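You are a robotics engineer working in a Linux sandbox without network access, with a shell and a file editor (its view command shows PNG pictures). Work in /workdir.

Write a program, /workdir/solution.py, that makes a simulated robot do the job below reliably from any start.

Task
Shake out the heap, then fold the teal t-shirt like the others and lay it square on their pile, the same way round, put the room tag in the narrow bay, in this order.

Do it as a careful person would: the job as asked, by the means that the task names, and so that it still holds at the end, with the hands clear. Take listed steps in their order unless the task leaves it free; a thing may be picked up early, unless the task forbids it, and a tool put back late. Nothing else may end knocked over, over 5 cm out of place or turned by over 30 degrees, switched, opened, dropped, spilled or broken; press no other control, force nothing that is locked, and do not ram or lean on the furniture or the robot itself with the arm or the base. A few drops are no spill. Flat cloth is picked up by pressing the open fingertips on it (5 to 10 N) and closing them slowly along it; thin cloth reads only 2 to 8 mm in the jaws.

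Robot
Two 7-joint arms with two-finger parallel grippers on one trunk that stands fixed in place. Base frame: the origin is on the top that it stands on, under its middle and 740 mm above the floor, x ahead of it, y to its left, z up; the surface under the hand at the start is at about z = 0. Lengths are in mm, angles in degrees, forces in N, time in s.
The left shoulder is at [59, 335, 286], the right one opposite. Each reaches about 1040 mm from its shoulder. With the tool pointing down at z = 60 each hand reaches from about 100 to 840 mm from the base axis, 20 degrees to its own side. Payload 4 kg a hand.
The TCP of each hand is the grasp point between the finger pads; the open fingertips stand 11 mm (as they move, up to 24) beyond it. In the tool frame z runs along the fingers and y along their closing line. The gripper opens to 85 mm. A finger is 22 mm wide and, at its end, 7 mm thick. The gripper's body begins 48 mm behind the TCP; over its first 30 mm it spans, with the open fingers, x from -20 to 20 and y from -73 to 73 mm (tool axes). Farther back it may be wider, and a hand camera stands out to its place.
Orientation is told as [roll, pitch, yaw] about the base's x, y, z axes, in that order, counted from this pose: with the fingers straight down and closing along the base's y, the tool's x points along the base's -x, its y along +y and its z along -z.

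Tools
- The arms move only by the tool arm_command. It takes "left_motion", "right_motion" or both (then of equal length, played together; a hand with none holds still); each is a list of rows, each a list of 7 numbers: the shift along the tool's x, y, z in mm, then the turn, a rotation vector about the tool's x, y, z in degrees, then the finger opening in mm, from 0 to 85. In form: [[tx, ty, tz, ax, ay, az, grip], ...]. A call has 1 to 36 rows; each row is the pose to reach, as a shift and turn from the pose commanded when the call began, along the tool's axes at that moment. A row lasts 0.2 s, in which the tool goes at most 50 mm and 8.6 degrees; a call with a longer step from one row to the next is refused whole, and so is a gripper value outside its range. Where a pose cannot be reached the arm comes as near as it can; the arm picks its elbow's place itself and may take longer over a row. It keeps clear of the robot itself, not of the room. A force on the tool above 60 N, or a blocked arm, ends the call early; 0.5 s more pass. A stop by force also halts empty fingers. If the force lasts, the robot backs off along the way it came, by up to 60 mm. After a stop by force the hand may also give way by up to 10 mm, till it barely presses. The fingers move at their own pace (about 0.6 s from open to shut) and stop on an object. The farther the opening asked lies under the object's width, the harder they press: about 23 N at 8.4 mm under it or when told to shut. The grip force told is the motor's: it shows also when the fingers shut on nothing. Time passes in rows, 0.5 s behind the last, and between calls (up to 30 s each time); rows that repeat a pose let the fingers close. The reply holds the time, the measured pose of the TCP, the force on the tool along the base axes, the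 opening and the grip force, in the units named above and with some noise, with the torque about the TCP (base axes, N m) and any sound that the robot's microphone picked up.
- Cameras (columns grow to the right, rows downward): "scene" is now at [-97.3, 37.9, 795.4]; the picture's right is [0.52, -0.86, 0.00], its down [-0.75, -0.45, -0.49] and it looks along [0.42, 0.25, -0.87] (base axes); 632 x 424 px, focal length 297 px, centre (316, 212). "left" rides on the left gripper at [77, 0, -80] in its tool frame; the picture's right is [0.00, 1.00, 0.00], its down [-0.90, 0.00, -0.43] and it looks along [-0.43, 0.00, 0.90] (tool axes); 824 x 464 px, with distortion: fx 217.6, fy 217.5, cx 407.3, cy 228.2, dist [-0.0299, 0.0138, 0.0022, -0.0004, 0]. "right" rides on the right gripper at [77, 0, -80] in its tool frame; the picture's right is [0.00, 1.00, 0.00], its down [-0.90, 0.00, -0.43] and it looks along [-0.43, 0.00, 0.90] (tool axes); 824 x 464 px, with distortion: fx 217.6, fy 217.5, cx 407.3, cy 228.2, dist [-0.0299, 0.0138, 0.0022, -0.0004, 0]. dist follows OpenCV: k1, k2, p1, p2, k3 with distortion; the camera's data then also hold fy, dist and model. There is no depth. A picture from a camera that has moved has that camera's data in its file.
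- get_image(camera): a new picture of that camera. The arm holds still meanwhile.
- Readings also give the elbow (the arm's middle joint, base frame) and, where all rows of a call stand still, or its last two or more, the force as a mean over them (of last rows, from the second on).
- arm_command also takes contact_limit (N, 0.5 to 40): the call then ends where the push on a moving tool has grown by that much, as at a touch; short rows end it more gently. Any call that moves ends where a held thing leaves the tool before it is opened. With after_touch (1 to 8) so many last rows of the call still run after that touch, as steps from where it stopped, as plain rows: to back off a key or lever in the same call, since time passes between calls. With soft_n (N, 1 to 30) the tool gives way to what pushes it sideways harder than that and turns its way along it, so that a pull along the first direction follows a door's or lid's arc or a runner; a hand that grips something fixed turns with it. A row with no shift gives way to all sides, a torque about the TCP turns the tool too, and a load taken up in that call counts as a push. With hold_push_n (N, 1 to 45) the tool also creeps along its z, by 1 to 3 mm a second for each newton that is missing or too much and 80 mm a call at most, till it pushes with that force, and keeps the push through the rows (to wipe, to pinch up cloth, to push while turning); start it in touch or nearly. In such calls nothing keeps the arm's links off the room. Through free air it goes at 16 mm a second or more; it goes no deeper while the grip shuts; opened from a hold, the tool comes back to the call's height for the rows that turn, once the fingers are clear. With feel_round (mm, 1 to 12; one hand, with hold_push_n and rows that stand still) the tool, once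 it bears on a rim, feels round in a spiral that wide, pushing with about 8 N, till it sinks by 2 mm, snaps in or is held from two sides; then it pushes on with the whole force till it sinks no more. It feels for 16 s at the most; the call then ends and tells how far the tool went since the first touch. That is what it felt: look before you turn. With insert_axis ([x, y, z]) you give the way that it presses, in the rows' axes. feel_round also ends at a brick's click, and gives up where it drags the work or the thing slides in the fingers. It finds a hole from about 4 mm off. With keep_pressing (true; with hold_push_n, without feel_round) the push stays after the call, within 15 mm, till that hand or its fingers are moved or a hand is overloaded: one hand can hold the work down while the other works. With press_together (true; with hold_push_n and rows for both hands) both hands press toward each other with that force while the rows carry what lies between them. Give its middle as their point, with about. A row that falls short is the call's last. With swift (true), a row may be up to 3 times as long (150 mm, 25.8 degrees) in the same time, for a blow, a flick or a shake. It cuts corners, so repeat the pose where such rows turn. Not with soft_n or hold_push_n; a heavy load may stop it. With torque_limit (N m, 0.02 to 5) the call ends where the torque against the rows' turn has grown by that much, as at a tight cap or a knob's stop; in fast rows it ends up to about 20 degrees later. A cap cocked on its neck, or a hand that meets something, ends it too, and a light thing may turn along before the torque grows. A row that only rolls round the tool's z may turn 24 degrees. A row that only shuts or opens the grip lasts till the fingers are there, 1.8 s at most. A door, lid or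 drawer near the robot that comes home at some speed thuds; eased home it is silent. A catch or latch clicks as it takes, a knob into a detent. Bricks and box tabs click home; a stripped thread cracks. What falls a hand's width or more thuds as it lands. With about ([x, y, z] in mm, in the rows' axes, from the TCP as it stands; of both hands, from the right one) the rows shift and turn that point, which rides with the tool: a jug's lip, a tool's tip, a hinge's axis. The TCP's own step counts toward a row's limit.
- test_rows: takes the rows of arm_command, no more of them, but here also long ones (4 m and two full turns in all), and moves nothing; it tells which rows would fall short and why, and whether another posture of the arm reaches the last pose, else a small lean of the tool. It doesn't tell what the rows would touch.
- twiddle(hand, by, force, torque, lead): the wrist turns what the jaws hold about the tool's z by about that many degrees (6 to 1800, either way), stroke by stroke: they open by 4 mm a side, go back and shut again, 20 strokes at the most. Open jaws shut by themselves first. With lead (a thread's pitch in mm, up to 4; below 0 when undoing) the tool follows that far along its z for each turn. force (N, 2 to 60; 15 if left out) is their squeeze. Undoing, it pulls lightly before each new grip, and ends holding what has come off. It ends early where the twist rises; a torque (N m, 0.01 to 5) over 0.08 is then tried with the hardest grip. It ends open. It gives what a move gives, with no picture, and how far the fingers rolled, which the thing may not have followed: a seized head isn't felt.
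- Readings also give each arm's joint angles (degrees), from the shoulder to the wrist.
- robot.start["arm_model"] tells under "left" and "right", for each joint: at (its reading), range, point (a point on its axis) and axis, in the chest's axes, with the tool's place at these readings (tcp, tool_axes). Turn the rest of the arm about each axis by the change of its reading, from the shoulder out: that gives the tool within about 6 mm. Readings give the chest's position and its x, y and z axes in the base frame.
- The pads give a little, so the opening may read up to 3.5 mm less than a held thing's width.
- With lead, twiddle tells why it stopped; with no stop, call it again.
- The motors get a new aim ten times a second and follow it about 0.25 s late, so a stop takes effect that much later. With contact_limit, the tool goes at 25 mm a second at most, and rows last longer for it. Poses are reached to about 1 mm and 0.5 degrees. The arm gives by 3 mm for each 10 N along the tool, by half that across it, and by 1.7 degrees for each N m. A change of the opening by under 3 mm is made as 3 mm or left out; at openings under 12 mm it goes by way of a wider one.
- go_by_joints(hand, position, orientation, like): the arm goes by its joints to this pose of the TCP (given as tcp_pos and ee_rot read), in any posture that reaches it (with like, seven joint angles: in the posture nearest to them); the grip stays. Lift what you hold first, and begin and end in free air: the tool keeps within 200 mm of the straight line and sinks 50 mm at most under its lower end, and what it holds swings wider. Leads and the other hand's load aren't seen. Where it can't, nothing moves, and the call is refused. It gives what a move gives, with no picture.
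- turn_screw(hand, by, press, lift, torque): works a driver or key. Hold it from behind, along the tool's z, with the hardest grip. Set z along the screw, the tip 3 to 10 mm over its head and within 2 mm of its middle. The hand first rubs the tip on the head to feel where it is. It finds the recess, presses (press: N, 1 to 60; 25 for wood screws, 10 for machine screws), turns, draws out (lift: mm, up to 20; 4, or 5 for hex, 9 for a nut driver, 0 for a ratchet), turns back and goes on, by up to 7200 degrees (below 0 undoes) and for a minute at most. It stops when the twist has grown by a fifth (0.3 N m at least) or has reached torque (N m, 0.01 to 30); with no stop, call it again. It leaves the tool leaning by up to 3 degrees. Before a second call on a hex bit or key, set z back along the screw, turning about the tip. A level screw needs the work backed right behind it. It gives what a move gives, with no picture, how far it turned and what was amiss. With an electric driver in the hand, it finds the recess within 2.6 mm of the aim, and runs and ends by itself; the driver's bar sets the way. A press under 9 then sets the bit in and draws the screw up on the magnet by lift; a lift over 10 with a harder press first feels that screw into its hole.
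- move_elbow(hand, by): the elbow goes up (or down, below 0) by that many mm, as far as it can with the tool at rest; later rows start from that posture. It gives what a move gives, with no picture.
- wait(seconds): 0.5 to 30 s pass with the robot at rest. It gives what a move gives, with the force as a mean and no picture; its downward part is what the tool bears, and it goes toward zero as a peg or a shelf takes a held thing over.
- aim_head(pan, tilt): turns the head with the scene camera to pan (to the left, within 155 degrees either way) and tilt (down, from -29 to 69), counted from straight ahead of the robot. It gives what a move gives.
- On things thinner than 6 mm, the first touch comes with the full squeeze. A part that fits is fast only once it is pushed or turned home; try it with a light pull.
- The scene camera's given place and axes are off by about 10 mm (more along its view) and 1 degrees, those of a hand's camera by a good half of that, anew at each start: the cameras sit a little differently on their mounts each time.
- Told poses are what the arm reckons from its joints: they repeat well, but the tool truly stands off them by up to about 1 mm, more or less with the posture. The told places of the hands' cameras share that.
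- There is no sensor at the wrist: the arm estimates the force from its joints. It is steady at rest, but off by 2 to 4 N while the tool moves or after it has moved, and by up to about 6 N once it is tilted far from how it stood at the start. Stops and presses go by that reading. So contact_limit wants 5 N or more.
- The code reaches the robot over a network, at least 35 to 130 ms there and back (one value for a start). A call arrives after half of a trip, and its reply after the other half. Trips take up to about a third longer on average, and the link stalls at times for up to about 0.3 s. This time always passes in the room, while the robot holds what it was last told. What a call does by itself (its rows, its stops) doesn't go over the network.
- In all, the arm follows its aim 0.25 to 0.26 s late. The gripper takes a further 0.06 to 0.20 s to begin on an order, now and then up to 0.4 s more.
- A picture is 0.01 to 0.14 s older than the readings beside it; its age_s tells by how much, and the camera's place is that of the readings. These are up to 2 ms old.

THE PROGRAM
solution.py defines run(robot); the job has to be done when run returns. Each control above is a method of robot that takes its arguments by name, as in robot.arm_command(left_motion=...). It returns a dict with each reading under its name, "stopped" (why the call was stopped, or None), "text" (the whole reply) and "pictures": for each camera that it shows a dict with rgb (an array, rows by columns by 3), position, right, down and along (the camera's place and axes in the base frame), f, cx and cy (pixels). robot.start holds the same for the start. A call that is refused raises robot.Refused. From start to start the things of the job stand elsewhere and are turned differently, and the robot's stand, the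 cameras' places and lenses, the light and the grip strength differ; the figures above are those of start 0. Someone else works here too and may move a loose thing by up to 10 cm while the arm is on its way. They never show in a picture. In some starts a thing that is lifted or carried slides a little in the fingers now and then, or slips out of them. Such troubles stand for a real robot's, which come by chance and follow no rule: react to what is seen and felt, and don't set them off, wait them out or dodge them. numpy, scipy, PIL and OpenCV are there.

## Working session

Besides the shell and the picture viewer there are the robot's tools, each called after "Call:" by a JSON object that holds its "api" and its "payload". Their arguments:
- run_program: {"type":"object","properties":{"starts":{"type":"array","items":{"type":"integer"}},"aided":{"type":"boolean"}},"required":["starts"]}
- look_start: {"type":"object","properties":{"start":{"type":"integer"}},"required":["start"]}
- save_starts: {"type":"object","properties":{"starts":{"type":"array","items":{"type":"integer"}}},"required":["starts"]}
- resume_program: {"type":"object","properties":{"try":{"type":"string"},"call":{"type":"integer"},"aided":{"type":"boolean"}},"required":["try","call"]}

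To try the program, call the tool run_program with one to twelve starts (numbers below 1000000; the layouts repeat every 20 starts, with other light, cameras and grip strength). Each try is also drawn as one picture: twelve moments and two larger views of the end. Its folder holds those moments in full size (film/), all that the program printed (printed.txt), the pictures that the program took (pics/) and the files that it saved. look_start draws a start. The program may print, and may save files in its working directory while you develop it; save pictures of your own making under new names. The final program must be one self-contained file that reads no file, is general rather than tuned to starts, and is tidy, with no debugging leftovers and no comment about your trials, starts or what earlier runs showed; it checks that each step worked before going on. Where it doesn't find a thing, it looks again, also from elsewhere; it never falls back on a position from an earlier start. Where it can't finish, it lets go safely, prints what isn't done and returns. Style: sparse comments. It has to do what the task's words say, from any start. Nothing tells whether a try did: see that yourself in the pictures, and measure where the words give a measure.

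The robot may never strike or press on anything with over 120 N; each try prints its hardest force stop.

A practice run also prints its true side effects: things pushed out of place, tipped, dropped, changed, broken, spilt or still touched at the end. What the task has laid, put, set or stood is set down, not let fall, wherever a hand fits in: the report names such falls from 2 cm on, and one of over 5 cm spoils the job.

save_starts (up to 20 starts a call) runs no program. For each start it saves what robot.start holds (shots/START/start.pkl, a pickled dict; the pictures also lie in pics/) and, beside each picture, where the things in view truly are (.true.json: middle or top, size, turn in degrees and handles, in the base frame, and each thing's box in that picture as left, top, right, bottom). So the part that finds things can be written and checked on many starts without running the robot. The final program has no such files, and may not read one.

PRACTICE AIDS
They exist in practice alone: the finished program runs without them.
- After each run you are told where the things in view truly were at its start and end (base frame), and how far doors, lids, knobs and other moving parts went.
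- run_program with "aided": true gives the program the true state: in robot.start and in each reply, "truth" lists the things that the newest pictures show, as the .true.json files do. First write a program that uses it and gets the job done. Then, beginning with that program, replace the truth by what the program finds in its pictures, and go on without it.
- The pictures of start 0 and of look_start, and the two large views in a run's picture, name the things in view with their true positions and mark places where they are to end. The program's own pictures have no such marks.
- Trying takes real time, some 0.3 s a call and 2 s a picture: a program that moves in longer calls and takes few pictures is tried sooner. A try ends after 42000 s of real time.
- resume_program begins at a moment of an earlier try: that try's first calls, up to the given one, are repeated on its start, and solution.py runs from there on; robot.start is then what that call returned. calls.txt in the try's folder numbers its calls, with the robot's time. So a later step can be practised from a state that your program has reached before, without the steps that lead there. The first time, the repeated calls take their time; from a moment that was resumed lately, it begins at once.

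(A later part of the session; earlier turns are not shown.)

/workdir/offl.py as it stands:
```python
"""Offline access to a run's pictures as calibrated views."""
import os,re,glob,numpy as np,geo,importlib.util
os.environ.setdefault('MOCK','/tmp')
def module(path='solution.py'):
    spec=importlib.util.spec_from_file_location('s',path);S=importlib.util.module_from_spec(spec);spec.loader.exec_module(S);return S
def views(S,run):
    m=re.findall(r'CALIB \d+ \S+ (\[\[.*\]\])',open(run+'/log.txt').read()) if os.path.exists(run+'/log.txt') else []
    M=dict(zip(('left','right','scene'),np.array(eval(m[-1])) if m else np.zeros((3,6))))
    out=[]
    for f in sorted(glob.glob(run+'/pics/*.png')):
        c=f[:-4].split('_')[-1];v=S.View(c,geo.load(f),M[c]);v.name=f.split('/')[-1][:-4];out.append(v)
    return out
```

```bash
cd /workdir && cat src/motion.py src/debug.py
```

```text
"""Shake out the teal t-shirt, fold it, lay it on the pile and put the room tag in the narrow bay."""
import contextlib
import itertools
from collections import namedtuple

import cv2
import numpy as np
from scipy.optimize import least_squares
from scipy.spatial.transform import Rotation

HANDS = ("left", "right")
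SHOULDER = {"left": np.array([60.0, 330.0, 286.0]), "right": np.array([60.0, -330.0, 286.0])}
UPPER_ARM, FOREARM, WRIST_TO_TCP, TCP_TO_TIP = 421.0, 314.0, 310.0, 24.0
STEEPEST = 78.0  # an upright upper arm lets the shoulder flip
TOOL_DOWN = np.diag([-1.0, 1.0, -1.0])
YAW, GRIP, LEAN = 3, 4, slice(5, 7)  # a pose: x, y, z of the shut fingertips, yaw, opening, lean (2)
UP = np.array([0.0, 0, 1, 0, 0, 0, 0])

# Balls (x, y, z, radius) that stand for a hand, from its fingertips, and for the mast and the arms' feet.
HAND_BALLS = np.array([[0, 0, -24, 15], [0, 42, -84, 28], [0, -42, -84, 28], [75, 0, -114, 32],
                       [0, 0, -154, 48], [0, 0, -244, 48], [0, 0, -334, 50]], float)
TRUNK_BALLS = np.array([[0, 0, z, 20] for z in range(40, 800, 40)] + [[0, 0, 0, 55], [48, 0, 100, 36]]
                       + [[60, y, z, 50] for y in (330, -330) for z in range(0, 450, 40)], float)

PILE_TOP, RIM_TOP, BAY_FLOOR, TAG_HEIGHT = 48.0, 18.0, 6.0, 17.0
PILE_TO_BAY = 153.0
NECKLINE = np.array([[0, 18, 27, 36, 45, 54, 63, 72],  # along the outline, sideways, up
                     [0, 18, 27, 35, 43, 51, 59, 65],
                     [0, 1, 3, 5, 9, 13, 9, 3]], float)
HALF_SHIRT = np.array([(0, 0), (27, 2), (52, 13), (66, 2), (160, -42), (248, -95), (197, -182), (163, -171),
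                       (160, -420), (0, -421)], float)


class Setback(Exception):
    """A step that did not work."""


class Miss(Setback):
    """A grip that caught nothing, and left things as they were."""


def heading(v):
    return float(np.degrees(np.arctan2(v[1], v[0])))


def direction(angle):
    return np.array([np.cos(np.radians(angle)), np.sin(np.radians(angle))])


def wrap(angle, period=360.0):
    return (angle + period / 2) % period - period / 2


def unit(v):
    return np.asarray(v, float) / max(np.linalg.norm(v), 1e-9)


def left_of(v):
    return np.array([-v[1], v[0]])


def distance(a, b):
    return np.linalg.norm(np.asarray(a, float) - b, axis=-1)


def fingers_of(lean):
    tilt = np.radians(np.hypot(*lean))
    return np.r_[np.sin(tilt) * unit(lean), -np.cos(tilt)]


def tool_axes(yaw, lean):
    tilt = Rotation.from_rotvec([lean[1], -lean[0], 0.0], degrees=True)
    return (tilt * Rotation.from_euler("z", yaw, degrees=True)).as_matrix() @ TOOL_DOWN


def touch_height(pose):
    """The height of a pose over a surface that its lowest finger touches."""
    across, closing, along = tool_axes(pose[YAW], pose[LEAN])[2]
    half = max(pose[GRIP], 0) / 2
    drawn_back = 56.9 - np.sqrt(57.15 ** 2 - (half - 5.2) ** 2)
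    return 11 * abs(across) + (half + 4) * abs(closing) + drawn_back * along


def posture(hand, xyz, lean):
    """Shoulder to wrist, the upper arm's slope and the wrist's bend, with the elbow up."""
    fingers = fingers_of(lean)
    wrist = np.asarray(xyz, float) - (WRIST_TO_TCP + TCP_TO_TIP) * fingers - SHOULDER[hand]
    span = np.linalg.norm(wrist)
    inner = np.arccos(np.clip((FOREARM ** 2 + span ** 2 - UPPER_ARM ** 2) / (2 * FOREARM * span), -1, 1))
    slope = np.arcsin(wrist[2] / span) - inner
    forearm = np.r_[np.cos(slope) * unit(wrist[:2]), np.sin(slope)]
    bend = np.degrees(np.arccos(np.clip(forearm @ fingers, -1, 1)))
    upper = np.degrees(np.arcsin(wrist[2] / span) + np.arcsin(np.sin(inner) * FOREARM / UPPER_ARM))
    return span, upper, bend


def strain(hand, xyz, lean):
    """By how much a pose lies outside the arm's easy range; 0 inside it."""
    span, upper, bend = posture(hand, xyz, lean)
    return max(span - 718, 275 - span, 4 * (bend - 106), 4 * (upper - STEEPEST), 0.0)


def easy_lean(hand, xyz, along=None):
    """The least lean, in or out along one line, that brings a place within reach."""
    line = unit(np.asarray(xyz[:2]) - SHOULDER[hand][:2]) if along is None else along
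    tilts = sorted(range(-40, 71, 2) if along is None else range(-30, 31, 2), key=abs)
    return line * min(tilts, key=lambda t: strain(hand, xyz, line * t))


def wrist_twist(hand, xy, yaw):
    return yaw + 180 - heading(np.asarray(xy[:2]) - SHOULDER[hand][:2])


def gap_between(a, b):
    return (distance(a[:, None, :3], b[:, :3]) - a[:, 3:] - b[:, 3]).min()


def crowding(poses):
    """By how much each hand comes too near the trunk, and the two hands each other."""
    balls = [np.c_[p[:3] + HAND_BALLS[:, :3] @ tool_axes(p[YAW], p[LEAN]).T, HAND_BALLS[:, 3]] for p in poses.values()]
    gaps = [gap_between(b, TRUNK_BALLS) - 16 for b in balls]
    gaps += [gap_between(a, b) - 20 for a, b in itertools.combinations(balls, 2)]
    return np.maximum(-np.array(gaps), 0)


def eased(poses, give=None, last=None):
    """The poses, leaning so that they are in reach and clear; give holds the cheap way to lean for each hand."""
    def leaning(x):
        return {h: np.r_[p[:LEAN.start], p[LEAN] + d] for (h, p), d in zip(poses.items(), x.reshape(-1, 2))}

    def trouble(x):
        trial = leaning(x)
        return np.r_[2.5 * crowding(trial), [strain(h, p[:3], p[LEAN]) for h, p in trial.items()]]

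    def cost(x):
        stiff = [0.6 * d @ left_of(give[h]) for h, d in zip(poses, x.reshape(-1, 2))] if give else []
        return np.r_[trouble(x), 0.12 * x, stiff]

    still = np.zeros(2 * len(poses))
    if trouble(still).max() < 4:
        return poses
    middle = np.mean([p[:2] for p in poses.values()], 0)
    apart = np.ravel([unit(middle - p[:2]) for p in poses.values()]) * (3 + 0.3 * crowding(poses)[-1])
    if last is not None:
        apart = 0.2 * apart + np.ravel([last[h][LEAN] - p[LEAN] for h, p in poses.items()])
    return leaning(least_squares(cost, apart + 0.1, x_scale=10.0, ftol=1e-3).x)


def eased_in_turn(stops):
    return list(itertools.accumulate(stops, lambda last, poses: eased(poses, last=last)))


def rows_through(stops, pace, turn):
    """The stops (hand -> pose), with as many between them as keep each step within the pace and the turn."""
    rows = stops[:1]
    for a, b in zip(stops, stops[1:]):
        parts = 1
        for step in (b[h] - a[h] for h in a):
            tilt = np.hypot(*step[LEAN])
            parts = max(parts, (np.linalg.norm(step[:3]) + 0.45 * tilt) / pace,
                        np.hypot(abs(step[YAW]) + 0.35 * tilt, tilt) / turn)
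        parts = int(np.ceil(parts - 1e-6))
        rows += [{h: a[h] + (b[h] - a[h]) * k / parts for h in a} for k in range(1, parts + 1)]
    return rows


class Arms:
    def __init__(self, robot):
        self.robot = robot
        self.reading = robot.start
        self.pose = {h: np.r_[0, 0, 0, self.reading[h + "_ee_rot"][2], self.width(h), 0, 0] for h in HANDS}
        self.take(robot.start)

    def take(self, reply):
        self.reading = reply
        for h in HANDS:
            axes = self.axes(h)
            lean = unit(axes[:2, 2]) * np.degrees(np.arccos(np.clip(-axes[2, 2], -1, 1)))
            roll = tool_axes(0, lean).T @ axes
            self.pose[h][:3] = reply[h + "_tcp_pos"] + TCP_TO_TIP * axes[:, 2]
            self.pose[h][YAW] += wrap(-heading(roll[:2, 0]) - self.pose[h][YAW])
            self.pose[h][LEAN] = lean

    def axes(self, hand):
        return Rotation.from_euler("xyz", self.reading[hand + "_ee_rot"], degrees=True).as_matrix() @ TOOL_DOWN

    def width(self, hand):
        return float(self.reading[hand + "_width"])

    def holds(self, hand):
        return self.pose[hand][GRIP] < self.width(hand) - 1.2 and self.width(hand) > 1.2

    def xy(self, hand):
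        return self.pose[hand][:2].copy()

    def aim(self, hand, xy=None, z=None, yaw=None, grip=None, lean=None):
        """A pose; what is left out stays as it is, but the lean is chosen for reach."""
        now = self.pose[hand]
        xyz = np.r_[now[:2] if xy is None else xy, now[2] if z is None else z]
        return np.r_[xyz, now[YAW] if yaw is None else yaw, now[GRIP] if grip is None else grip,
                     easy_lean(hand, xyz) if lean is None else lean]

    def easy_yaws(self, yaws, stops, period=180):
        """Of the yaws that close along the same lines, those that suit all stops (places, turn since the first)."""
        def cost(choice):
            total = 0.1 * sum(abs(y - self.pose[h][YAW]) for h, y in choice.items())
            for places, turn in stops:
                total += sum(5 * max(abs(wrist_twist(h, places[h], y + turn)) - 135, 0) for h, y in choice.items())
                total += 2 * crowding({h: np.r_[places[h], 5, y + turn, 0, 0, 0] for h, y in choice.items()}).sum()
            return total

        options = [[wrap(y, period) + period * k for k in range(-3, 2)] for y in yaws.values()]
        return min((dict(zip(yaws, choice)) for choice in itertools.product(*options)), key=cost)

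    def raise_elbows(self, hands=HANDS):
        for h in hands:
            upper = posture(h, self.pose[h][:3], self.pose[h][LEAN])[1]
            sag = SHOULDER[h][2] + UPPER_ARM * np.sin(np.radians(upper)) - self.reading[h + "_elbow"][2]
            if sag > 22:
                self.take(self.robot.move_elbow(hand=h, by=float(sag)))
                log("ELBOW", h, round(sag), self.reading["t"], self.reading[h + "_joint angles"])  #DBG

    def go(self, paths, pace=48.0, ease=True, **options):
        """Lead the hands together through their poses, at most pace mm a row; tells whether they arrived."""
        count = max(map(len, paths.values()))
        stops = [{h: p[min(i, len(p) - 1)] for h, p in paths.items()} for i in range(count)]
        now, turn = [{h: self.pose[h] for h in paths}], 8.0
        if pace > 49:
            turn, options["swift"] = 20.0, True
        if ease:
            stops = eased_in_turn(rows_through(eased_in_turn(now + stops), 0.95 * pace, 0.95 * turn))[1:]
        rows = rows_through(now + stops, pace, turn)[1:]
        return all(self.play(rows[first:first + 36], **options) for first in range(0, len(rows), 36))

    def play(self, rows, **options):
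        call = {}
        for h in rows[0]:
            axes, tcp = self.axes(h), np.array(self.reading[h + "_tcp_pos"], float)
            call[h + "_motion"] = [
                np.r_[axes.T @ (p[:3] - TCP_TO_TIP * fingers_of(p[LEAN]) - tcp),
                      Rotation.from_matrix(axes.T @ tool_axes(p[YAW], p[LEAN])).as_rotvec(degrees=True),
                      np.clip(p[GRIP], 0, 85)].tolist() for p in (row[h] for row in rows)]
        reply = self.robot.arm_command(**call, **options)
        reached = min(rows[::-1], key=lambda row: sum(distance(p[:3], reply[h + "_tcp_pos"]) for h, p in row.items()))
        for h in rows[0]:
            self.pose[h][YAW], self.pose[h][GRIP] = reached[h][YAW], rows[-1][h][GRIP]
        self.take(reply)
        miss = max(distance(self.pose[h][:3], p[:3]) for h, p in rows[-1].items())
        log("MOVE", len(rows), options or "", "t=%.1f" % reply["t"], "miss %.0f" % miss, *["%s %s w %.1f F %s" % (h[0], np.round(self.pose[h][[0, 1, 2, 3, 5, 6]]).astype(int).tolist(), self.width(h), str(reply[h + "_contact_force"]) + " q" + str(np.round(reply[h + "_joint angles"]).astype(int).tolist()).replace(" ", "")) for h in rows[0]], ("\nTEXT " + str(reply["stopped"]) + " | " + " | ".join(l for l in reply["text"].split("\n") if not l.startswith(("left_", "right_", "chest", "head")))) if reply["stopped"] or miss > 15 else "")  #DBG
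        return not reply["stopped"] and miss < 20

    def reach(self, paths, pace=100.0):
        """Go through free air, with a second try from raised elbows."""
        for _ in range(2):
            arrived = self.go(paths, pace)
            self.raise_elbows(paths)
            if arrived:
                return
            paths = {h: p[-1:] for h, p in paths.items()}
        raise Setback("an arm does not get to its place")
import os, time, pickle  #DBG
_T0 = time.time()  #DBG
def log(*a):  #DBG
    if os.environ.get("MOCK"): return print(*a)  #DBG
    with open("log.txt", "a") as f: print("[%d]" % (time.time() - _T0), *a, file=f)  #DBG
_N = [0]  #DBG
def snap(name, im, marks=(), lines=()):  #DBG
    im = np.ascontiguousarray(im[:, :, ::-1])  #DBG
    for l in lines: cv2.polylines(im, [np.round(to_cells(l)).astype(np.int32)], True, (0, 0, 255), 1)  #DBG
    for m in marks: cv2.circle(im, tuple(np.round(to_cells(m)).astype(int).tolist()), 2, (0, 255, 255), -1)  #DBG
    _N[0] += 1  #DBG
    cv2.imwrite(os.environ.get("MOCK", ".") + "/s%02d_%s.jpg" % (_N[0], name), im)  #DBG
```

```bash
cd /workdir && cat src/vision.py src/things.py
```

```text
CELL, MAP_ORIGIN, MAP_SIZE = 1.5, np.array([-150.0, -600.0]), (800, 1050)
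MAP_XY = MAP_ORIGIN + CELL * np.stack(np.meshgrid(*map(np.arange, MAP_SIZE), indexing="ij"), -1)


def to_cells(xy):
    """Base x, y as OpenCV's column, row of the map."""
    return ((np.asarray(xy, float) - MAP_ORIGIN) / CELL)[..., ::-1]


def to_base(cells):
    return MAP_ORIGIN + CELL * np.asarray(cells, float)[..., ::-1]


def disc(radius):
    size = 2 * int(round(radius / CELL)) + 1
    return cv2.getStructuringElement(cv2.MORPH_ELLIPSE, (size, size))


class View:
    """A picture with its camera's place, corrected by a shift and a turn on the mount."""

    def __init__(self, camera, picture, mount=np.zeros(6)):
        self.camera, self.picture = camera, picture
        told = np.array([picture["right"], picture["down"], picture["along"]], float).T
        self.position = np.asarray(picture["position"], float) + told @ mount[:3]
        self.axes = told @ Rotation.from_rotvec(mount[3:], degrees=True).as_matrix()
        self.focal = np.array([picture["f"], picture.get("fy", picture["f"])])
        self.centre = np.array([picture["cx"], picture["cy"]])

    def rays(self, xy, z=0.0):
        local = (xy - self.position[:2]) @ self.axes[:2] + (z - self.position[2]) * self.axes[2]
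        return local / np.maximum(local[..., 2:], 1.0)

    def meet(self, rays, z=0.0):
        d = rays @ self.axes.T
        return self.position[:2] + d[..., :2] * (z - self.position[2]) / d[..., 2:]

    def sample(self, xy, z=0.0):
        """The colours at these places of a level plane, and where they can be seen."""
        rays = self.rays(xy, z).astype(np.float32)
        x, y = np.clip(rays[..., 0], -3, 3), np.clip(rays[..., 1], -3, 3)
        k1, k2, p1, p2, k3 = map(float, self.picture.get("dist", np.zeros(5)))
        r2 = x * x + y * y
        gain = 1 + r2 * (k1 + r2 * (k2 + r2 * k3))
        u = np.float32(self.centre[0] + self.focal[0] * (x * gain + 2 * p1 * x * y + p2 * (r2 + 2 * x * x)))
        v = np.float32(self.centre[1] + self.focal[1] * (y * gain + p1 * (r2 + 2 * y * y) + 2 * p2 * x * y))
        rgb = np.ascontiguousarray(self.picture["rgb"], np.uint8)
        seen = (u > 1) & (u < rgb.shape[1] - 2) & (v > 1) & (v < rgb.shape[0] - 2)
        if self.camera != "scene":
            seen &= y < 0.1 + np.clip(abs(x) - 0.55, 0, 0.1)  # the fingers hide the rest
        return cv2.remap(rgb, u, v, cv2.INTER_CUBIC), seen

    def top(self, z=0.0):
        return self.sample(MAP_XY, z)


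def chroma(rgb):
    f = cv2.GaussianBlur(rgb.astype(np.float32), (0, 0), 1.0) + 4
    return np.log(f[..., 0] / f[..., 1]), np.log(f[..., 1] / f[..., 2]), f[..., 1]


def wood_mask(rgb, seen):
    red, yellow, light = chroma(rgb)
    warm = seen & (red > 0.05) & (red < 0.55) & (yellow > 0.1) & (yellow < 0.8) & (light > 60)
    if not warm.any():
        return warm.astype(np.uint8)
    wood = seen & (abs(red - np.median(red[warm])) < 0.12) & (abs(yellow - np.median(yellow[warm])) < 0.2)
    return cv2.morphologyEx(wood.astype(np.uint8), cv2.MORPH_CLOSE, disc(5))


def yellow_mask(rgb, seen):
    red, yellow, light = chroma(rgb)
    wood = wood_mask(rgb, seen) > 0
    if not wood.any():
        return wood
    red, yellow = red - np.median(red[wood]), yellow - np.median(yellow[wood])
    mask = seen & (yellow > 0.3) & (red < 0.02) & (red > -0.4) & (light > 0.6 * np.median(light[wood]))
    return cv2.morphologyEx(mask.astype(np.uint8), cv2.MORPH_OPEN, disc(3)) > 0


def teal_mask(rgb):
    f = cv2.GaussianBlur(rgb.astype(np.float32), (0, 0), 0.7)
    r, g, b = f[..., 0], f[..., 1], f[..., 2]
    teal = ((g + b) / 2 - r) / (r + g + b + 20)
    core = (teal > 0.1) & (b > 0.72 * g) & (g > 0.68 * b)
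    core = cv2.morphologyEx(core.astype(np.uint8), cv2.MORPH_OPEN, disc(1.5))
    return (cv2.dilate(core, disc(4.5)) > 0) & (teal > 0.02)


def evenly(polygon, step):
    points = np.vstack([polygon, polygon[:1]])
    run = np.r_[0, np.cumsum(np.linalg.norm(np.diff(points, axis=0), axis=1))]
    at = np.linspace(0, run[-1], int(run[-1] / step), endpoint=False)
    return np.stack([np.interp(at, run, points[:, k]) for k in (0, 1)], 1)


def outline_of(mask, least=0.0):
    """The largest patch's outline, anticlockwise, a point every 3 mm."""
    contours = cv2.findContours(mask.astype(np.uint8), cv2.RETR_EXTERNAL, cv2.CHAIN_APPROX_NONE)[0]
    if not contours or max(map(cv2.contourArea, contours)) * CELL ** 2 <= least:
        return None
    points = to_base(max(contours, key=cv2.contourArea)[:, 0])
    if cv2.contourArea(points.astype(np.float32), True) < 0:
        points = points[::-1]
    return evenly(sum(np.roll(points, k, 0) for k in range(-1, 2)) / 3, 3)


def area_of(outline): return cv2.contourArea(outline.astype(np.float32))  #DBG
def middle_of(outline):
    m = cv2.moments(outline.astype(np.float32))
    return np.array([m["m10"], m["m01"]]) / m["m00"]


def inward_at(outline, i, reach=7):
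    return left_of(unit(outline[(i + reach) % len(outline)] - outline[i - reach]))


def sharpest_tip(outline, tried):
    """The outline's sharpest tip, other than those at the places tried."""
    score = 0.5 * distance(outline, middle_of(outline)) - 999 * sum(distance(outline, place) < 70 for place in tried)
    for k in (15, 30):
        before, after = outline - np.roll(outline, k, 0), np.roll(outline, -k, 0) - outline
        score += np.sign((left_of(before.T).T * after).sum(1)) * distance(before, after) / 2
    return outline[score.argmax()]


def grain_of(view):
    rgb, seen = view.top()
    seen &= np.linalg.norm(MAP_XY - view.position[:2], axis=-1) < 1.3 * view.position[2]
    light = np.log(chroma(rgb)[2])
    return light - cv2.GaussianBlur(light, (0, 0), 6), cv2.erode(wood_mask(rgb, seen), np.ones((45, 45)))


def match_grain(a, b, half=20, search=16):
    """Pairs of places at which two maps show the same marks in the wood."""
    rim = half + search
    both = np.pad((a[1] & b[1])[rim + 1:-rim - 1, rim + 1:-rim - 1], rim + 1)
    marks = cv2.goodFeaturesToTrack(a[0], 50, 0.02, 22, mask=both, blockSize=15)
    pairs = []
    for c, r in [] if marks is None else marks.reshape(-1, 2).astype(int):
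        score = cv2.matchTemplate(b[0][r - rim:r + rim + 1, c - rim:c + rim + 1],
                                  a[0][r - half:r + half + 1, c - half:c + half + 1], cv2.TM_CCOEFF_NORMED)
        i, j = np.unravel_index(score.argmax(), score.shape)
        best = score[i, j]
        if best < 0.6 or not (0 < i < 2 * search and 0 < j < 2 * search):
            continue
        fine = [(hi - lo) / (4 * best - 2 * hi - 2 * lo + 1e-9)
                for lo, hi in ((score[i - 1, j], score[i + 1, j]), (score[i, j - 1], score[i, j + 1]))]
        score[max(i - 4, 0):i + 5, max(j - 4, 0):j + 5] = -1
        if best - score.max() > 0.06:
            pairs.append([MAP_XY[r, c], MAP_XY[r, c] + CELL * (np.array([i, j]) + fine - search)])
    return np.array(pairs).reshape(-1, 2, 2)


class Eyes:
    CAMERAS = ("left", "right", "scene")

    def __init__(self, robot):
        self.robot = robot
        self.mount = {c: np.zeros(6) for c in self.CAMERAS}

    def view(self, camera, picture=None):
        if picture is None:
            reply = self.robot.get_image(camera=camera)
            picture = reply["pictures"][camera]
            for t in reply.get("truth", []):  #DBG
                if "teal" in t["name"]: self.truth = t; log("TRUTH", camera, np.array(t["own_corners"] + [t["neck"]]).astype(int).tolist(), t["lies_open"], t["top_z"], t["corners"])  #DBG
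        return View(camera, picture, self.mount[camera])

    def calibrate(self, views):
        """Find how the cameras sit on their mounts, so that all views agree on the table's grain."""
        spread = np.array([8, 8, 8, 0.8, 0.8, 0.8])
        for loss in ("soft_l1", "cauchy"):
            grains = [grain_of(v) for v in views]
            ties = []
            for i, j in itertools.combinations(range(len(views)), 2):
                pairs = match_grain(grains[i], grains[j])
                if len(pairs):
                    ties.append((i, j, views[i].rays(pairs[:, 0]), views[j].rays(pairs[:, 1])))

            def misfit(x):
                mount = dict(zip(self.CAMERAS, x.reshape(3, 6)))
                moved = [View(v.camera, v.picture, mount[v.camera]) for v in views]
                gaps = [(moved[i].meet(a) - moved[j].meet(b)).ravel() for i, j, a, b in ties]
                return np.concatenate(gaps + [(x.reshape(3, 6) / spread).ravel()])

            fit = least_squares(misfit, np.ravel([self.mount[c] for c in self.CAMERAS]), loss=loss)
            self.mount = dict(zip(self.CAMERAS, fit.x.reshape(3, 6)))
            views = [self.view(v.camera, v.picture) for v in views]
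        log("CALIB", len(fit.fun) // 2, np.median(abs(fit.fun)).round(2), fit.x.reshape(3, 6).round(2).tolist())  #DBG
        return views


def teal_outline(views, z=4.0):
    """The outline of what some view shows as teal and none as bare."""
    teal, bare = np.zeros(MAP_SIZE, bool), np.zeros(MAP_SIZE, bool)
    for view in views:
        rgb, seen = view.top(z)
        mask = teal_mask(rgb)
        red, yellow, _ = chroma(rgb)
        teal |= mask
        bare |= seen & ~mask & (red > 0.02) & (yellow > 0.1)
    return outline_of(cv2.morphologyEx((teal & ~bare).astype(np.uint8), cv2.MORPH_OPEN, disc(3)), 3000)


class Frame:
    """A place on the table with a heading: y runs along the heading and x to its left."""

    def __init__(self, origin, angle, length=0.0, width=0.0):
        self.origin, self.angle = np.asarray(origin, float), angle
        self.length, self.width = length, width
        self.ahead = direction(angle)
        self.left = left_of(self.ahead)

    def at(self, x, y):
        return self.origin + np.multiply.outer(x, self.left) + np.multiply.outer(y, self.ahead)

    def local(self, xy):
        offset = np.asarray(xy, float) - self.origin
        return offset @ self.left, offset @ self.ahead

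    def covers(self, xy, across, along):
        x, y = self.local(xy)
        return (abs(x) < across) & (abs(y) < along)

    def corners(self):
        return self.at(np.array([1, -1, -1, 1]) * self.width / 2, np.array([1, 1, -1, -1]) * self.length / 2)


def read_map(values, xy):
    cells = to_cells(xy).astype(np.float32).reshape(-1, xy.shape[-2], 2)
    return cv2.remap(values.astype(np.float32), cells[..., 0], cells[..., 1], cv2.INTER_LINEAR).reshape(xy.shape[:-1])


def fit_pattern(values, x, y, weight, guess, shift, turn):
    """The frame near the guess in which the weighted points gather the most from a map, and that mean."""
    for step, angles in ((3.0, np.arange(-turn, turn + 0.1, 1.0)), (0.75, np.arange(-1, 1.1, 0.25))):
        dx, dy = (g.ravel() for g in np.meshgrid(*(np.arange(-s, s + 0.1, step) for s in shift)))
        found = []
        for angle in guess.angle + angles:
            frame = Frame(guess.origin, angle)
            score = read_map(values, frame.at(x + dx[:, None], y + dy[:, None])) @ weight / abs(weight).sum()
            found.append((score.max(), angle, frame.at(dx[score.argmax()], dy[score.argmax()])))
        best, angle, origin = max(found, key=lambda f: f[0])
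        guess, shift = Frame(origin, angle, guess.length, guess.width), np.minimum(shift, 3)
    return guess, best


def box_of(points):
    """The tightest box round some points, headed along its longer side."""
    centre, size, angle = cv2.minAreaRect(points.astype(np.float32))
    return Frame(centre, angle + 90 * (size[1] > size[0]), max(size), min(size))


def find_table(view):
    """A frame along the table's right edge, level with the trunk."""
    rgb, seen = view.top()
    redness = np.clip(chroma(rgb)[0], 0.1, 0.8) * seen
    wood = wood_mask(rgb, seen) > 0
    values = np.where(seen, redness - np.median(redness[wood]) if wood.any() else 0, 0)
    x, y = (g.ravel() for g in np.meshgrid([-22, -13, -4, 4, 13, 22], np.arange(-240, 241, 12.0)))
    weight = np.where(x < 0, 1.0, -1.0)
    guess = Frame(Frame((0, 0), 45).at(-450, 280), 45)
    edge, score = fit_pattern(np.maximum(values, 0), x, y, weight, guess, (210, 0), 12)
    log("TABLE", edge.origin.round(), edge.angle, round(score, 3))  #DBG
    return Frame(edge.at(0, edge.local((0, 0))[1]), edge.angle) if score > 0.05 else None


def find_pile(view):
    """The top shirt of the pile, headed towards its collar."""
    rgb, seen = view.top(PILE_TOP - 8)
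    outline = outline_of(yellow_mask(rgb, seen), 25000)
    if outline is None or read_map(cv2.erode(seen.astype(np.uint8), disc(4.5)), outline).min() < 1:
        return None
    box = box_of(outline)
    x, y = box.local(outline)
    flanks = abs(y) < 0.3 * box.length
    slope = np.mean([np.polyfit(y[flanks & (side * x > 0)], x[flanks & (side * x > 0)], 1)[0] for side in (1, -1)])
    box = Frame(box.origin, box.angle + np.degrees(slope))
    x, y = box.local(outline)
    pile = Frame(box.at((x.min() + x.max()) / 2, (y.min() + y.max()) / 2), box.angle, np.ptp(y), np.ptp(x))
    light = np.log(chroma(rgb)[2])
    seams = np.clip(cv2.GaussianBlur(light, (0, 0), 3) - light, 0, 0.06)
    x, y = np.meshgrid(np.arange(-45, 46, 2.0), np.arange(52, 100, 2.0))
    ends = [read_map(seams, pile.at(x, end * y)).mean() for end in (1, -1)]
    log("ENDS", np.round(ends, 4))  #DBG
    if ends[1] > ends[0]:
        pile = Frame(pile.origin, pile.angle + 180, pile.length, pile.width)
    return pile if 200 < pile.length < 260 and 165 < pile.width < 215 else None


def follow_pile(view, pile):
    """Where a known pile is now, in a view in which the teal shirt hides a part of it."""
    rgb, seen = view.top(PILE_TOP - 8)
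    values = (2.0 * yellow_mask(rgb, seen) - 1) * (seen & ~teal_mask(rgb))
    rings = [evenly(Frame((0, 0), 90, pile.length + grow, pile.width + grow).corners(), 14) for grow in (-16, 16)]
    weight = np.repeat([1.0, -1.0], [len(ring) for ring in rings])
    found, score = fit_pattern(values, *np.vstack(rings).T, weight, pile, (120, 120), 6)
    log("PILE AGAIN", np.round(pile.local(found.origin)), round(found.angle - pile.angle, 1), round(score, 2))  #DBG
    return found if score > 0.42 and distance(found.origin, pile.origin) > 18 else pile


def find_bay(view, likely, *others):
    """The narrow bay by its bright rims, headed across it towards the pile."""
    rgb, seen = view.top(RIM_TOP)
    light = np.log(chroma(rgb)[2])
    ridge = np.clip(light - cv2.GaussianBlur(light, (0, 0), 3), -0.12, 0.12)
    ridge *= cv2.erode(seen.astype(np.uint8), disc(12))
    ridge[cv2.dilate(teal_mask(rgb).astype(np.uint8), disc(7)) > 0] = 0
    long, short = np.arange(-105, 106, 5.0), np.arange(-30, 100, 4.0)
    points = [(a, b) for a in long for b in (-32, 31)] + [(a, b) for a in (-110.5, 110.5) for b in short]
    x, y = np.array(points).T
    searches = [(likely, 24, 6, 0.053), *((guess, 24, 6, 0.075) for guess in others), (likely, 110, 20, 0.08)]
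    for guess, shift, turn, least in searches:
        bay, score = fit_pattern(ridge, x, y, np.ones(len(x)), guess, (shift, shift), turn)
        log("BAY", bay.origin.round(), round(bay.angle, 1), round(score, 3))  #DBG
        if score > least:
            return bay
    return None


def find_tag(view, near=(300, 0), within=900, z=TAG_HEIGHT):
    """The cream patch near a place that is most like the tag in size and shape."""
    rgb, seen = view.top(z)
    seen &= distance(MAP_XY, view.position[:2]) < 1.5 * view.position[2]
    red, yellow, light = chroma(rgb)
    wood = wood_mask(rgb, seen) > 0
    if not wood.any():
        return None
    red, blue = red - np.median(red[wood]), np.log(light) - yellow
    pale = (blue - np.median(blue[wood]) - 2 * red) * (seen & (red > -0.4))
    pale = cv2.morphologyEx(cv2.morphologyEx(pale, cv2.MORPH_CLOSE, disc(3)), cv2.MORPH_OPEN, disc(4.5))
    found = []
    for level in np.arange(-0.25, 1.4, 0.07):
        for contour in cv2.findContours((pale > level).astype(np.uint8), cv2.RETR_LIST, cv2.CHAIN_APPROX_NONE)[0]:
            area = cv2.contourArea(contour) * CELL ** 2
            if 1400 < area < 3800:
                box = box_of(to_base(contour[:, 0]))
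                misfit = abs(box.length - 74) + abs(box.width - 31) + 80 * (1 - area / box.length / box.width)
                inner, outer = (Frame(box.origin, box.angle, 74 + grow, 31 + grow).corners() for grow in (-18, 24))
                redder = read_map(red, outer) - read_map(red, inner).mean()
                stands_out = (redder > 0.07).sum() + 0.5 * (redder < -0.4).sum() >= 3  # from wood, or beside the shirt
                if misfit < 26 and stands_out and distance(box.origin, near) < within:
                    found.append((misfit + 0.03 * distance(box.origin, near), box))
    steady = [(misfit, box) for misfit, box in found if sum(distance(box.origin, b.origin) < 5 for _, b in found) > 2]
    return min(steady, key=lambda f: f[0])[1] if steady else None


def find_shirt(view):
    return teal_outline([view])


def fit_shirt(outline):
    """The frame, from the neckline, in which most of an open shirt's edge lies on the outline, and how much does."""
    shape = evenly(np.vstack([HALF_SHIRT, HALF_SHIRT[-2:0:-1] * (-1, 1)]), 6)
    middle = outline.mean(0)
    model, edge = shape @ [1j, 1], (outline[::2] - middle) @ [1, 1j]
    twist = np.subtract.outer(*(np.angle(np.roll(p, -2) - np.roll(p, 2), True) for p in (edge, model)))
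    found = []
    for angle in range(0, 360, 2):
        i, j = np.nonzero(abs(wrap(twist - angle)) < 15)
        votes = edge[i] - model[j] * np.exp(1j * np.radians(angle))
        count = cv2.GaussianBlur(np.histogram2d(votes.real, votes.imag, 200, [(-400, 400)] * 2)[0], (0, 0), 1.5)
        found.append((count.max(), Frame(middle + 4 * np.array(divmod(count.argmax(), 200)) - 398, angle)))
    shirt = max(found, key=lambda f: f[0])[1]
    matched = 6 * (gaps_to(outline, shirt.at(*shape.T)) < 9).sum()
    log("FIT", shirt.origin.round(), shirt.angle, matched)  #DBG
    return shirt, matched


def gaps_to(outline, points):
    return distance(points[:, None], outline).min(1)


def hem_gap(outline, shirt):
    return gaps_to(outline, shirt.at(np.linspace(-132, 132, 5), np.full(5, -420))).max()


def collar_gap(outline, shirt):
    return gaps_to(outline, shirt.at(np.array([-52, 0, 52]), np.array([13, 0, 13]))).max()


def shoulder_gap(outline, shirt):
    return gaps_to(outline, shirt.at(np.array([-140, -105, 105, 140]), np.array([-33, -16, -16, -33]))).max()


def find_neck(outline, shirt, matched):
    """The frame of the neckline, if it lies free on the outline."""
    near = np.flatnonzero(distance(outline, shirt.origin) < 50)
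    if not len(near) or matched < 530:
        return None
    steps = np.arange(-24, 25)
    sideways, up = (np.interp(abs(3 * steps), NECKLINE[0], row) for row in NECKLINE[1:])
    shape = up + 1j * np.sign(steps) * sideways
    pieces = (outline @ [1, 1j])[(near[:, None] + steps) % len(outline)]
    centred, model = pieces - pieces.mean(1, keepdims=True), shape - shape.mean()
    turn = np.exp(1j * np.angle(centred @ model.conj()))
    misfit = np.sqrt((abs(centred - turn[:, None] * model) ** 2).mean(1))
    i = misfit.argmin()
    origin = pieces[i].mean() - turn[i] * shape.mean()
    neck = Frame((origin.real, origin.imag), np.angle(turn[i], True))
    close = matched > 580 and collar_gap(outline, shirt) < 22
    log("COLLAR", round(misfit[i], 2), round(wrap(neck.angle - shirt.angle)), "gap", round(collar_gap(outline, shirt)), "hem", round(hem_gap(outline, shirt)), "shoulder", round(shoulder_gap(outline, neck)), round(shoulder_gap(outline, shirt)))  #DBG
    if misfit[i] < (3.2 if close else 2.6) and abs(wrap(neck.angle - shirt.angle)) < 35:
        return neck
    return shirt if close else None


def front_seam(view, neck):
    """How clearly the deep seam of the collar's front shows below a neckline; None if it is hidden."""
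    rgb = view.sample(neck.at(*np.meshgrid(np.arange(-90, 91, 1.5), np.arange(15, -100, -1.5))), 3.0)[0]
    if teal_mask(rgb)[15:60, 25:-25].mean() < 0.99:
        return None
    light = np.log(chroma(rgb)[2])
    valley = cv2.GaussianBlur(light, (0, 0), 3) - light
    valley = np.clip(valley / (1.48 * np.median(abs(valley[20:, 15:-15])) + 1e-6), -2.5, 2.5)
    shift, wide, deep = (g.reshape(-1, 1) for g in np.mgrid[-8:9:2, 52:65:3, 42:61:2])
    t = np.linspace(-0.85, 0.85, 35)
    x, y = wide * t + shift * (1 - 0.6 * t * t), deep * (1 - abs(t) ** 2.3)
    return cv2.remap(valley, np.float32((x + 90) / 1.5), np.float32((y + 15) / 1.5), cv2.INTER_LINEAR).mean(1).max()


def measure_open(outline, neck, angle):
    """The frame of a shirt that lies wide open with its collar roughly that way; y is 0 at the collar's tips."""
    shirt = Frame(neck.origin, angle)
    for _ in range(2):
        x, y = shirt.local(outline)
        sides = [x[(y < -215) & (y > -320) & (side * x > 0)] for side in (1, -1)]
        if min(map(len, sides)) < 20:
            return None
        sides = [np.median(s) for s in sides]
        shirt = Frame(neck.origin, heading(neck.origin - shirt.at(np.mean(sides), -268)))
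    x, y = shirt.local(outline)
    hem = y[(abs(x) < 65) & (y < -200)]
    log("OPEN", "sides", np.round(sides), "angle", round(shirt.angle, 1), round(neck.angle), "y", y.min().round(), y.max().round(), "hem", hem.max(initial=-999).round(), "x", x.min().round(), x.max().round(), "area", round(area_of(outline)))  #DBG
    if not (290 < np.ptp(sides) < 350 and len(hem) and hem.max() < -375 and abs(wrap(shirt.angle - angle)) < 18):
        return None
    return Frame(shirt.at(0, y.max()), shirt.angle, y.max() - np.median(hem), np.ptp(sides))


def measure_folded(outline, frame):
    """The box in which a folded shirt lies, from the lines of its two sides; headed nearly like the frame."""
    x, y = frame.local(outline)
    flanks = abs(y - (y.min() + y.max()) / 2) < 0.36 * np.ptp(y)
    left = x > x[flanks].mean()
    slope, offset = np.mean([np.polyfit(y[part], x[part], 1) for part in (flanks & left, flanks & ~left)], 0)
    frame = Frame(frame.at(offset, 0), frame.angle + np.degrees(np.arctan(slope)))
    x, y = frame.local(outline)
    return Frame(frame.at(0, (y.min() + y.max()) / 2), frame.angle, np.ptp(y), 2 * np.median(abs(x[flanks])))


def creased_area(view, box, z):
    """How much of a folded shirt's top, short of the collar, lies in the shade of creases and steps."""
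    x, y = np.meshgrid(np.arange(-130, 130, CELL), np.arange(-150, 150, CELL))
    rgb, seen = view.sample(box.at(x, y), z)
    shade = cv2.morphologyEx(np.log(chroma(rgb)[2]), cv2.MORPH_BLACKHAT, disc(9))
    top = seen & (abs(x) < box.width / 2 - 20) & (abs(y - 25) < box.length / 2 - 45)
    return (shade[top] > 0.3).sum() * CELL ** 2
```

```bash
cd /workdir && timeout 550 python pk11.py
```

```text
012_14:92    reach 187 196 area  2546  3996 step table 17  4 pile  6  3
012_18:92    reach 206 197 area  4654  3677 step table  1  2 pile  5  4
012_4:91     reach 202 189 area  5415  2812 step table  1  0 pile  4  3
012_4:258    reach 229 194 area  6173  4392 step table  0  1 pile  3  5
012_5:92     reach 217 244 area  4952  8345 step table  4  0 pile  5  4
012_6:92     reach 205 199 area  5193  3964 step table  0  2 pile  7 10
012_7:94     reach 202 167 area  4888   585 step table  1  0 pile  7  4
012_8:110    reach 201 198 area  4569  3813 step table  3  2 pile  4  7
012_9:118    reach 185 195 area  2959  4507 step table  2  0 pile  3  2
013_0:92     reach 221 206 area  6536  4967 step table  0  2 pile  7  4
013_10:122   reach 190 201 area  3851  2880 step table  1  0 pile  5  5
013_11:95    reach 211 231 area  4248  6330 step table  1  1 pile  5  2
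013_13:95    reach 201 194 area  5084  4031 step table  1  0 pile  4  3
013_15:94    reach 183 206 area  2938  5676 step table  9  1 pile  6  2
013_16:106   reach 208 199 area  5063  3643 step table  3  2 pile  7  4
013_7:148    reach 207 188 area  5035  3584 step table  0  2 pile  3  4
014_21:96    reach 210 191 area  5152  3617 step table  3  2 pile  7  5
014_22:112   reach 192 194 area  3530  4684 step table  2  0 pile  4  2
014_23:94    reach 190 232 area  3478  7971 step table  0  1 pile  4  5
014_24:92    reach 194 197 area  4167  3689 step table  1  1 pile  7  5
014_25:94    reach 196 202 area  4895  5180 step table 20  0 pile 14  5
014_26:92    reach 178 192 area  2454  4462 step table  3  3 pile  7  3
014_27:123   reach 190 199 area  3205  4656 step table  4  0 pile  6  5
014_28:92    reach 188 203 area  3442  5433 step table  1  1 pile  3  4
014_37:109   reach 186 218 area  3305  7049 step table  2  0 pile  6  3
015_140:108  reach 201 205 area  4248  4725 step table  0  0 pile  3  2
015_142:104  reach 200 195 area  5152  3610 step table  0  2 pile  8  4
015_143:129  reach 206 192 area  5742  4153 step table  0  3 pile  5  3
015_144:108  reach 194 238 area  3395  7647 step table  1  1 pile  5  6
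015_145:96   reach 193 197 area  3389  4262 step table  1  2 pile  4  4
015_146:136  reach 202 194 area  4435  4307 step table  3  5 pile  3  1
015_147:96   reach 186 194 area  2889  4056 step table  6  1 pile  3  6
015_148:867  reach 185 188 area  3330  3688 step table  1  0 pile  4  3
015_149:109  reach 192 208 area  2629  5985 step table  1  2 pile  4  2
017_150:129  reach 187 216 area  3369  6329 step table  5  2 pile  8  9
017_151:95   reach 195 208 area  4393  5635 step table  0  1 pile  3  6
017_152:146  reach 177 233 area  1789  7740 step table 10  1 pile  7  1
017_153:93   reach 206 198 area  4753  4411 step table  1  1 pile  3  1
017_154:109  reach 242 229 area  8805  6681 step table  1  0 pile  3  3
017_155:94   reach 203 223 area  4614  5172 step table  3  2 pile  5  5
017_156:94   reach 199 164 area  3301   510 step table  1  0 pile  7  3
017_157:210  reach 176 192 area  2467  4522 step table  2  1 pile  6  4
017_158:115  reach 202 220 area  3522  5310 step table  1  5 pile  3  3
017_159:195  reach 198 213 area  4030  5790 step table  1  0 pile  4  2
018_160:96   reach 202 192 area  4701  2508 step table  1  4 pile  9  4
018_161:96   reach 199 198 area  4462  4251 step table  2  1 pile 12  4
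018_162:94   reach 212 212 area  5716  4820 step table  0  0 pile  5  5
018_163:104  reach 203 192 area  4992  3644 step table  1  1 pile  3  3
018_164:107  reach 197 185 area  4412  2143 step table  3  2 pile  8  4
018_164:282  reach 180 207 area  2781  5315 step table 29  3 pile 25  6
018_164:492  reach 193 175 area  3812  1518 step table 15 28 
018_164:596  reach 207 191 area  4847  2438 step table  1  2 pile  4  8
018_165:91   reach 200 186 area  4146  3574 step table  4  7 
018_165:232  reach 211 174 area  5684  1684 step table  1  6 pile  8  6
018_166:93   reach 209 239 area  3861  7682 step table  5  1 pile  6  5
018_167:109  reach 207 200 area  5661  4609 step table  1  1 pile 12  4
018_168:103  reach 197 217 area  4427  6160 step table  3  0 pile  4  4
018_169:104  reach 180 215 area  2770  6724 step table 21  1 pile 23  5
018_4:252    reach 196 225 area  3713  6624 step table  2  0 pile  3  3
018_4:419    reach 197 189 area  2834  4391 step table  2  0 pile  3  3
018_6:201    reach 207 195 area  6235  4411 step table 11  1 pile  5  4
```

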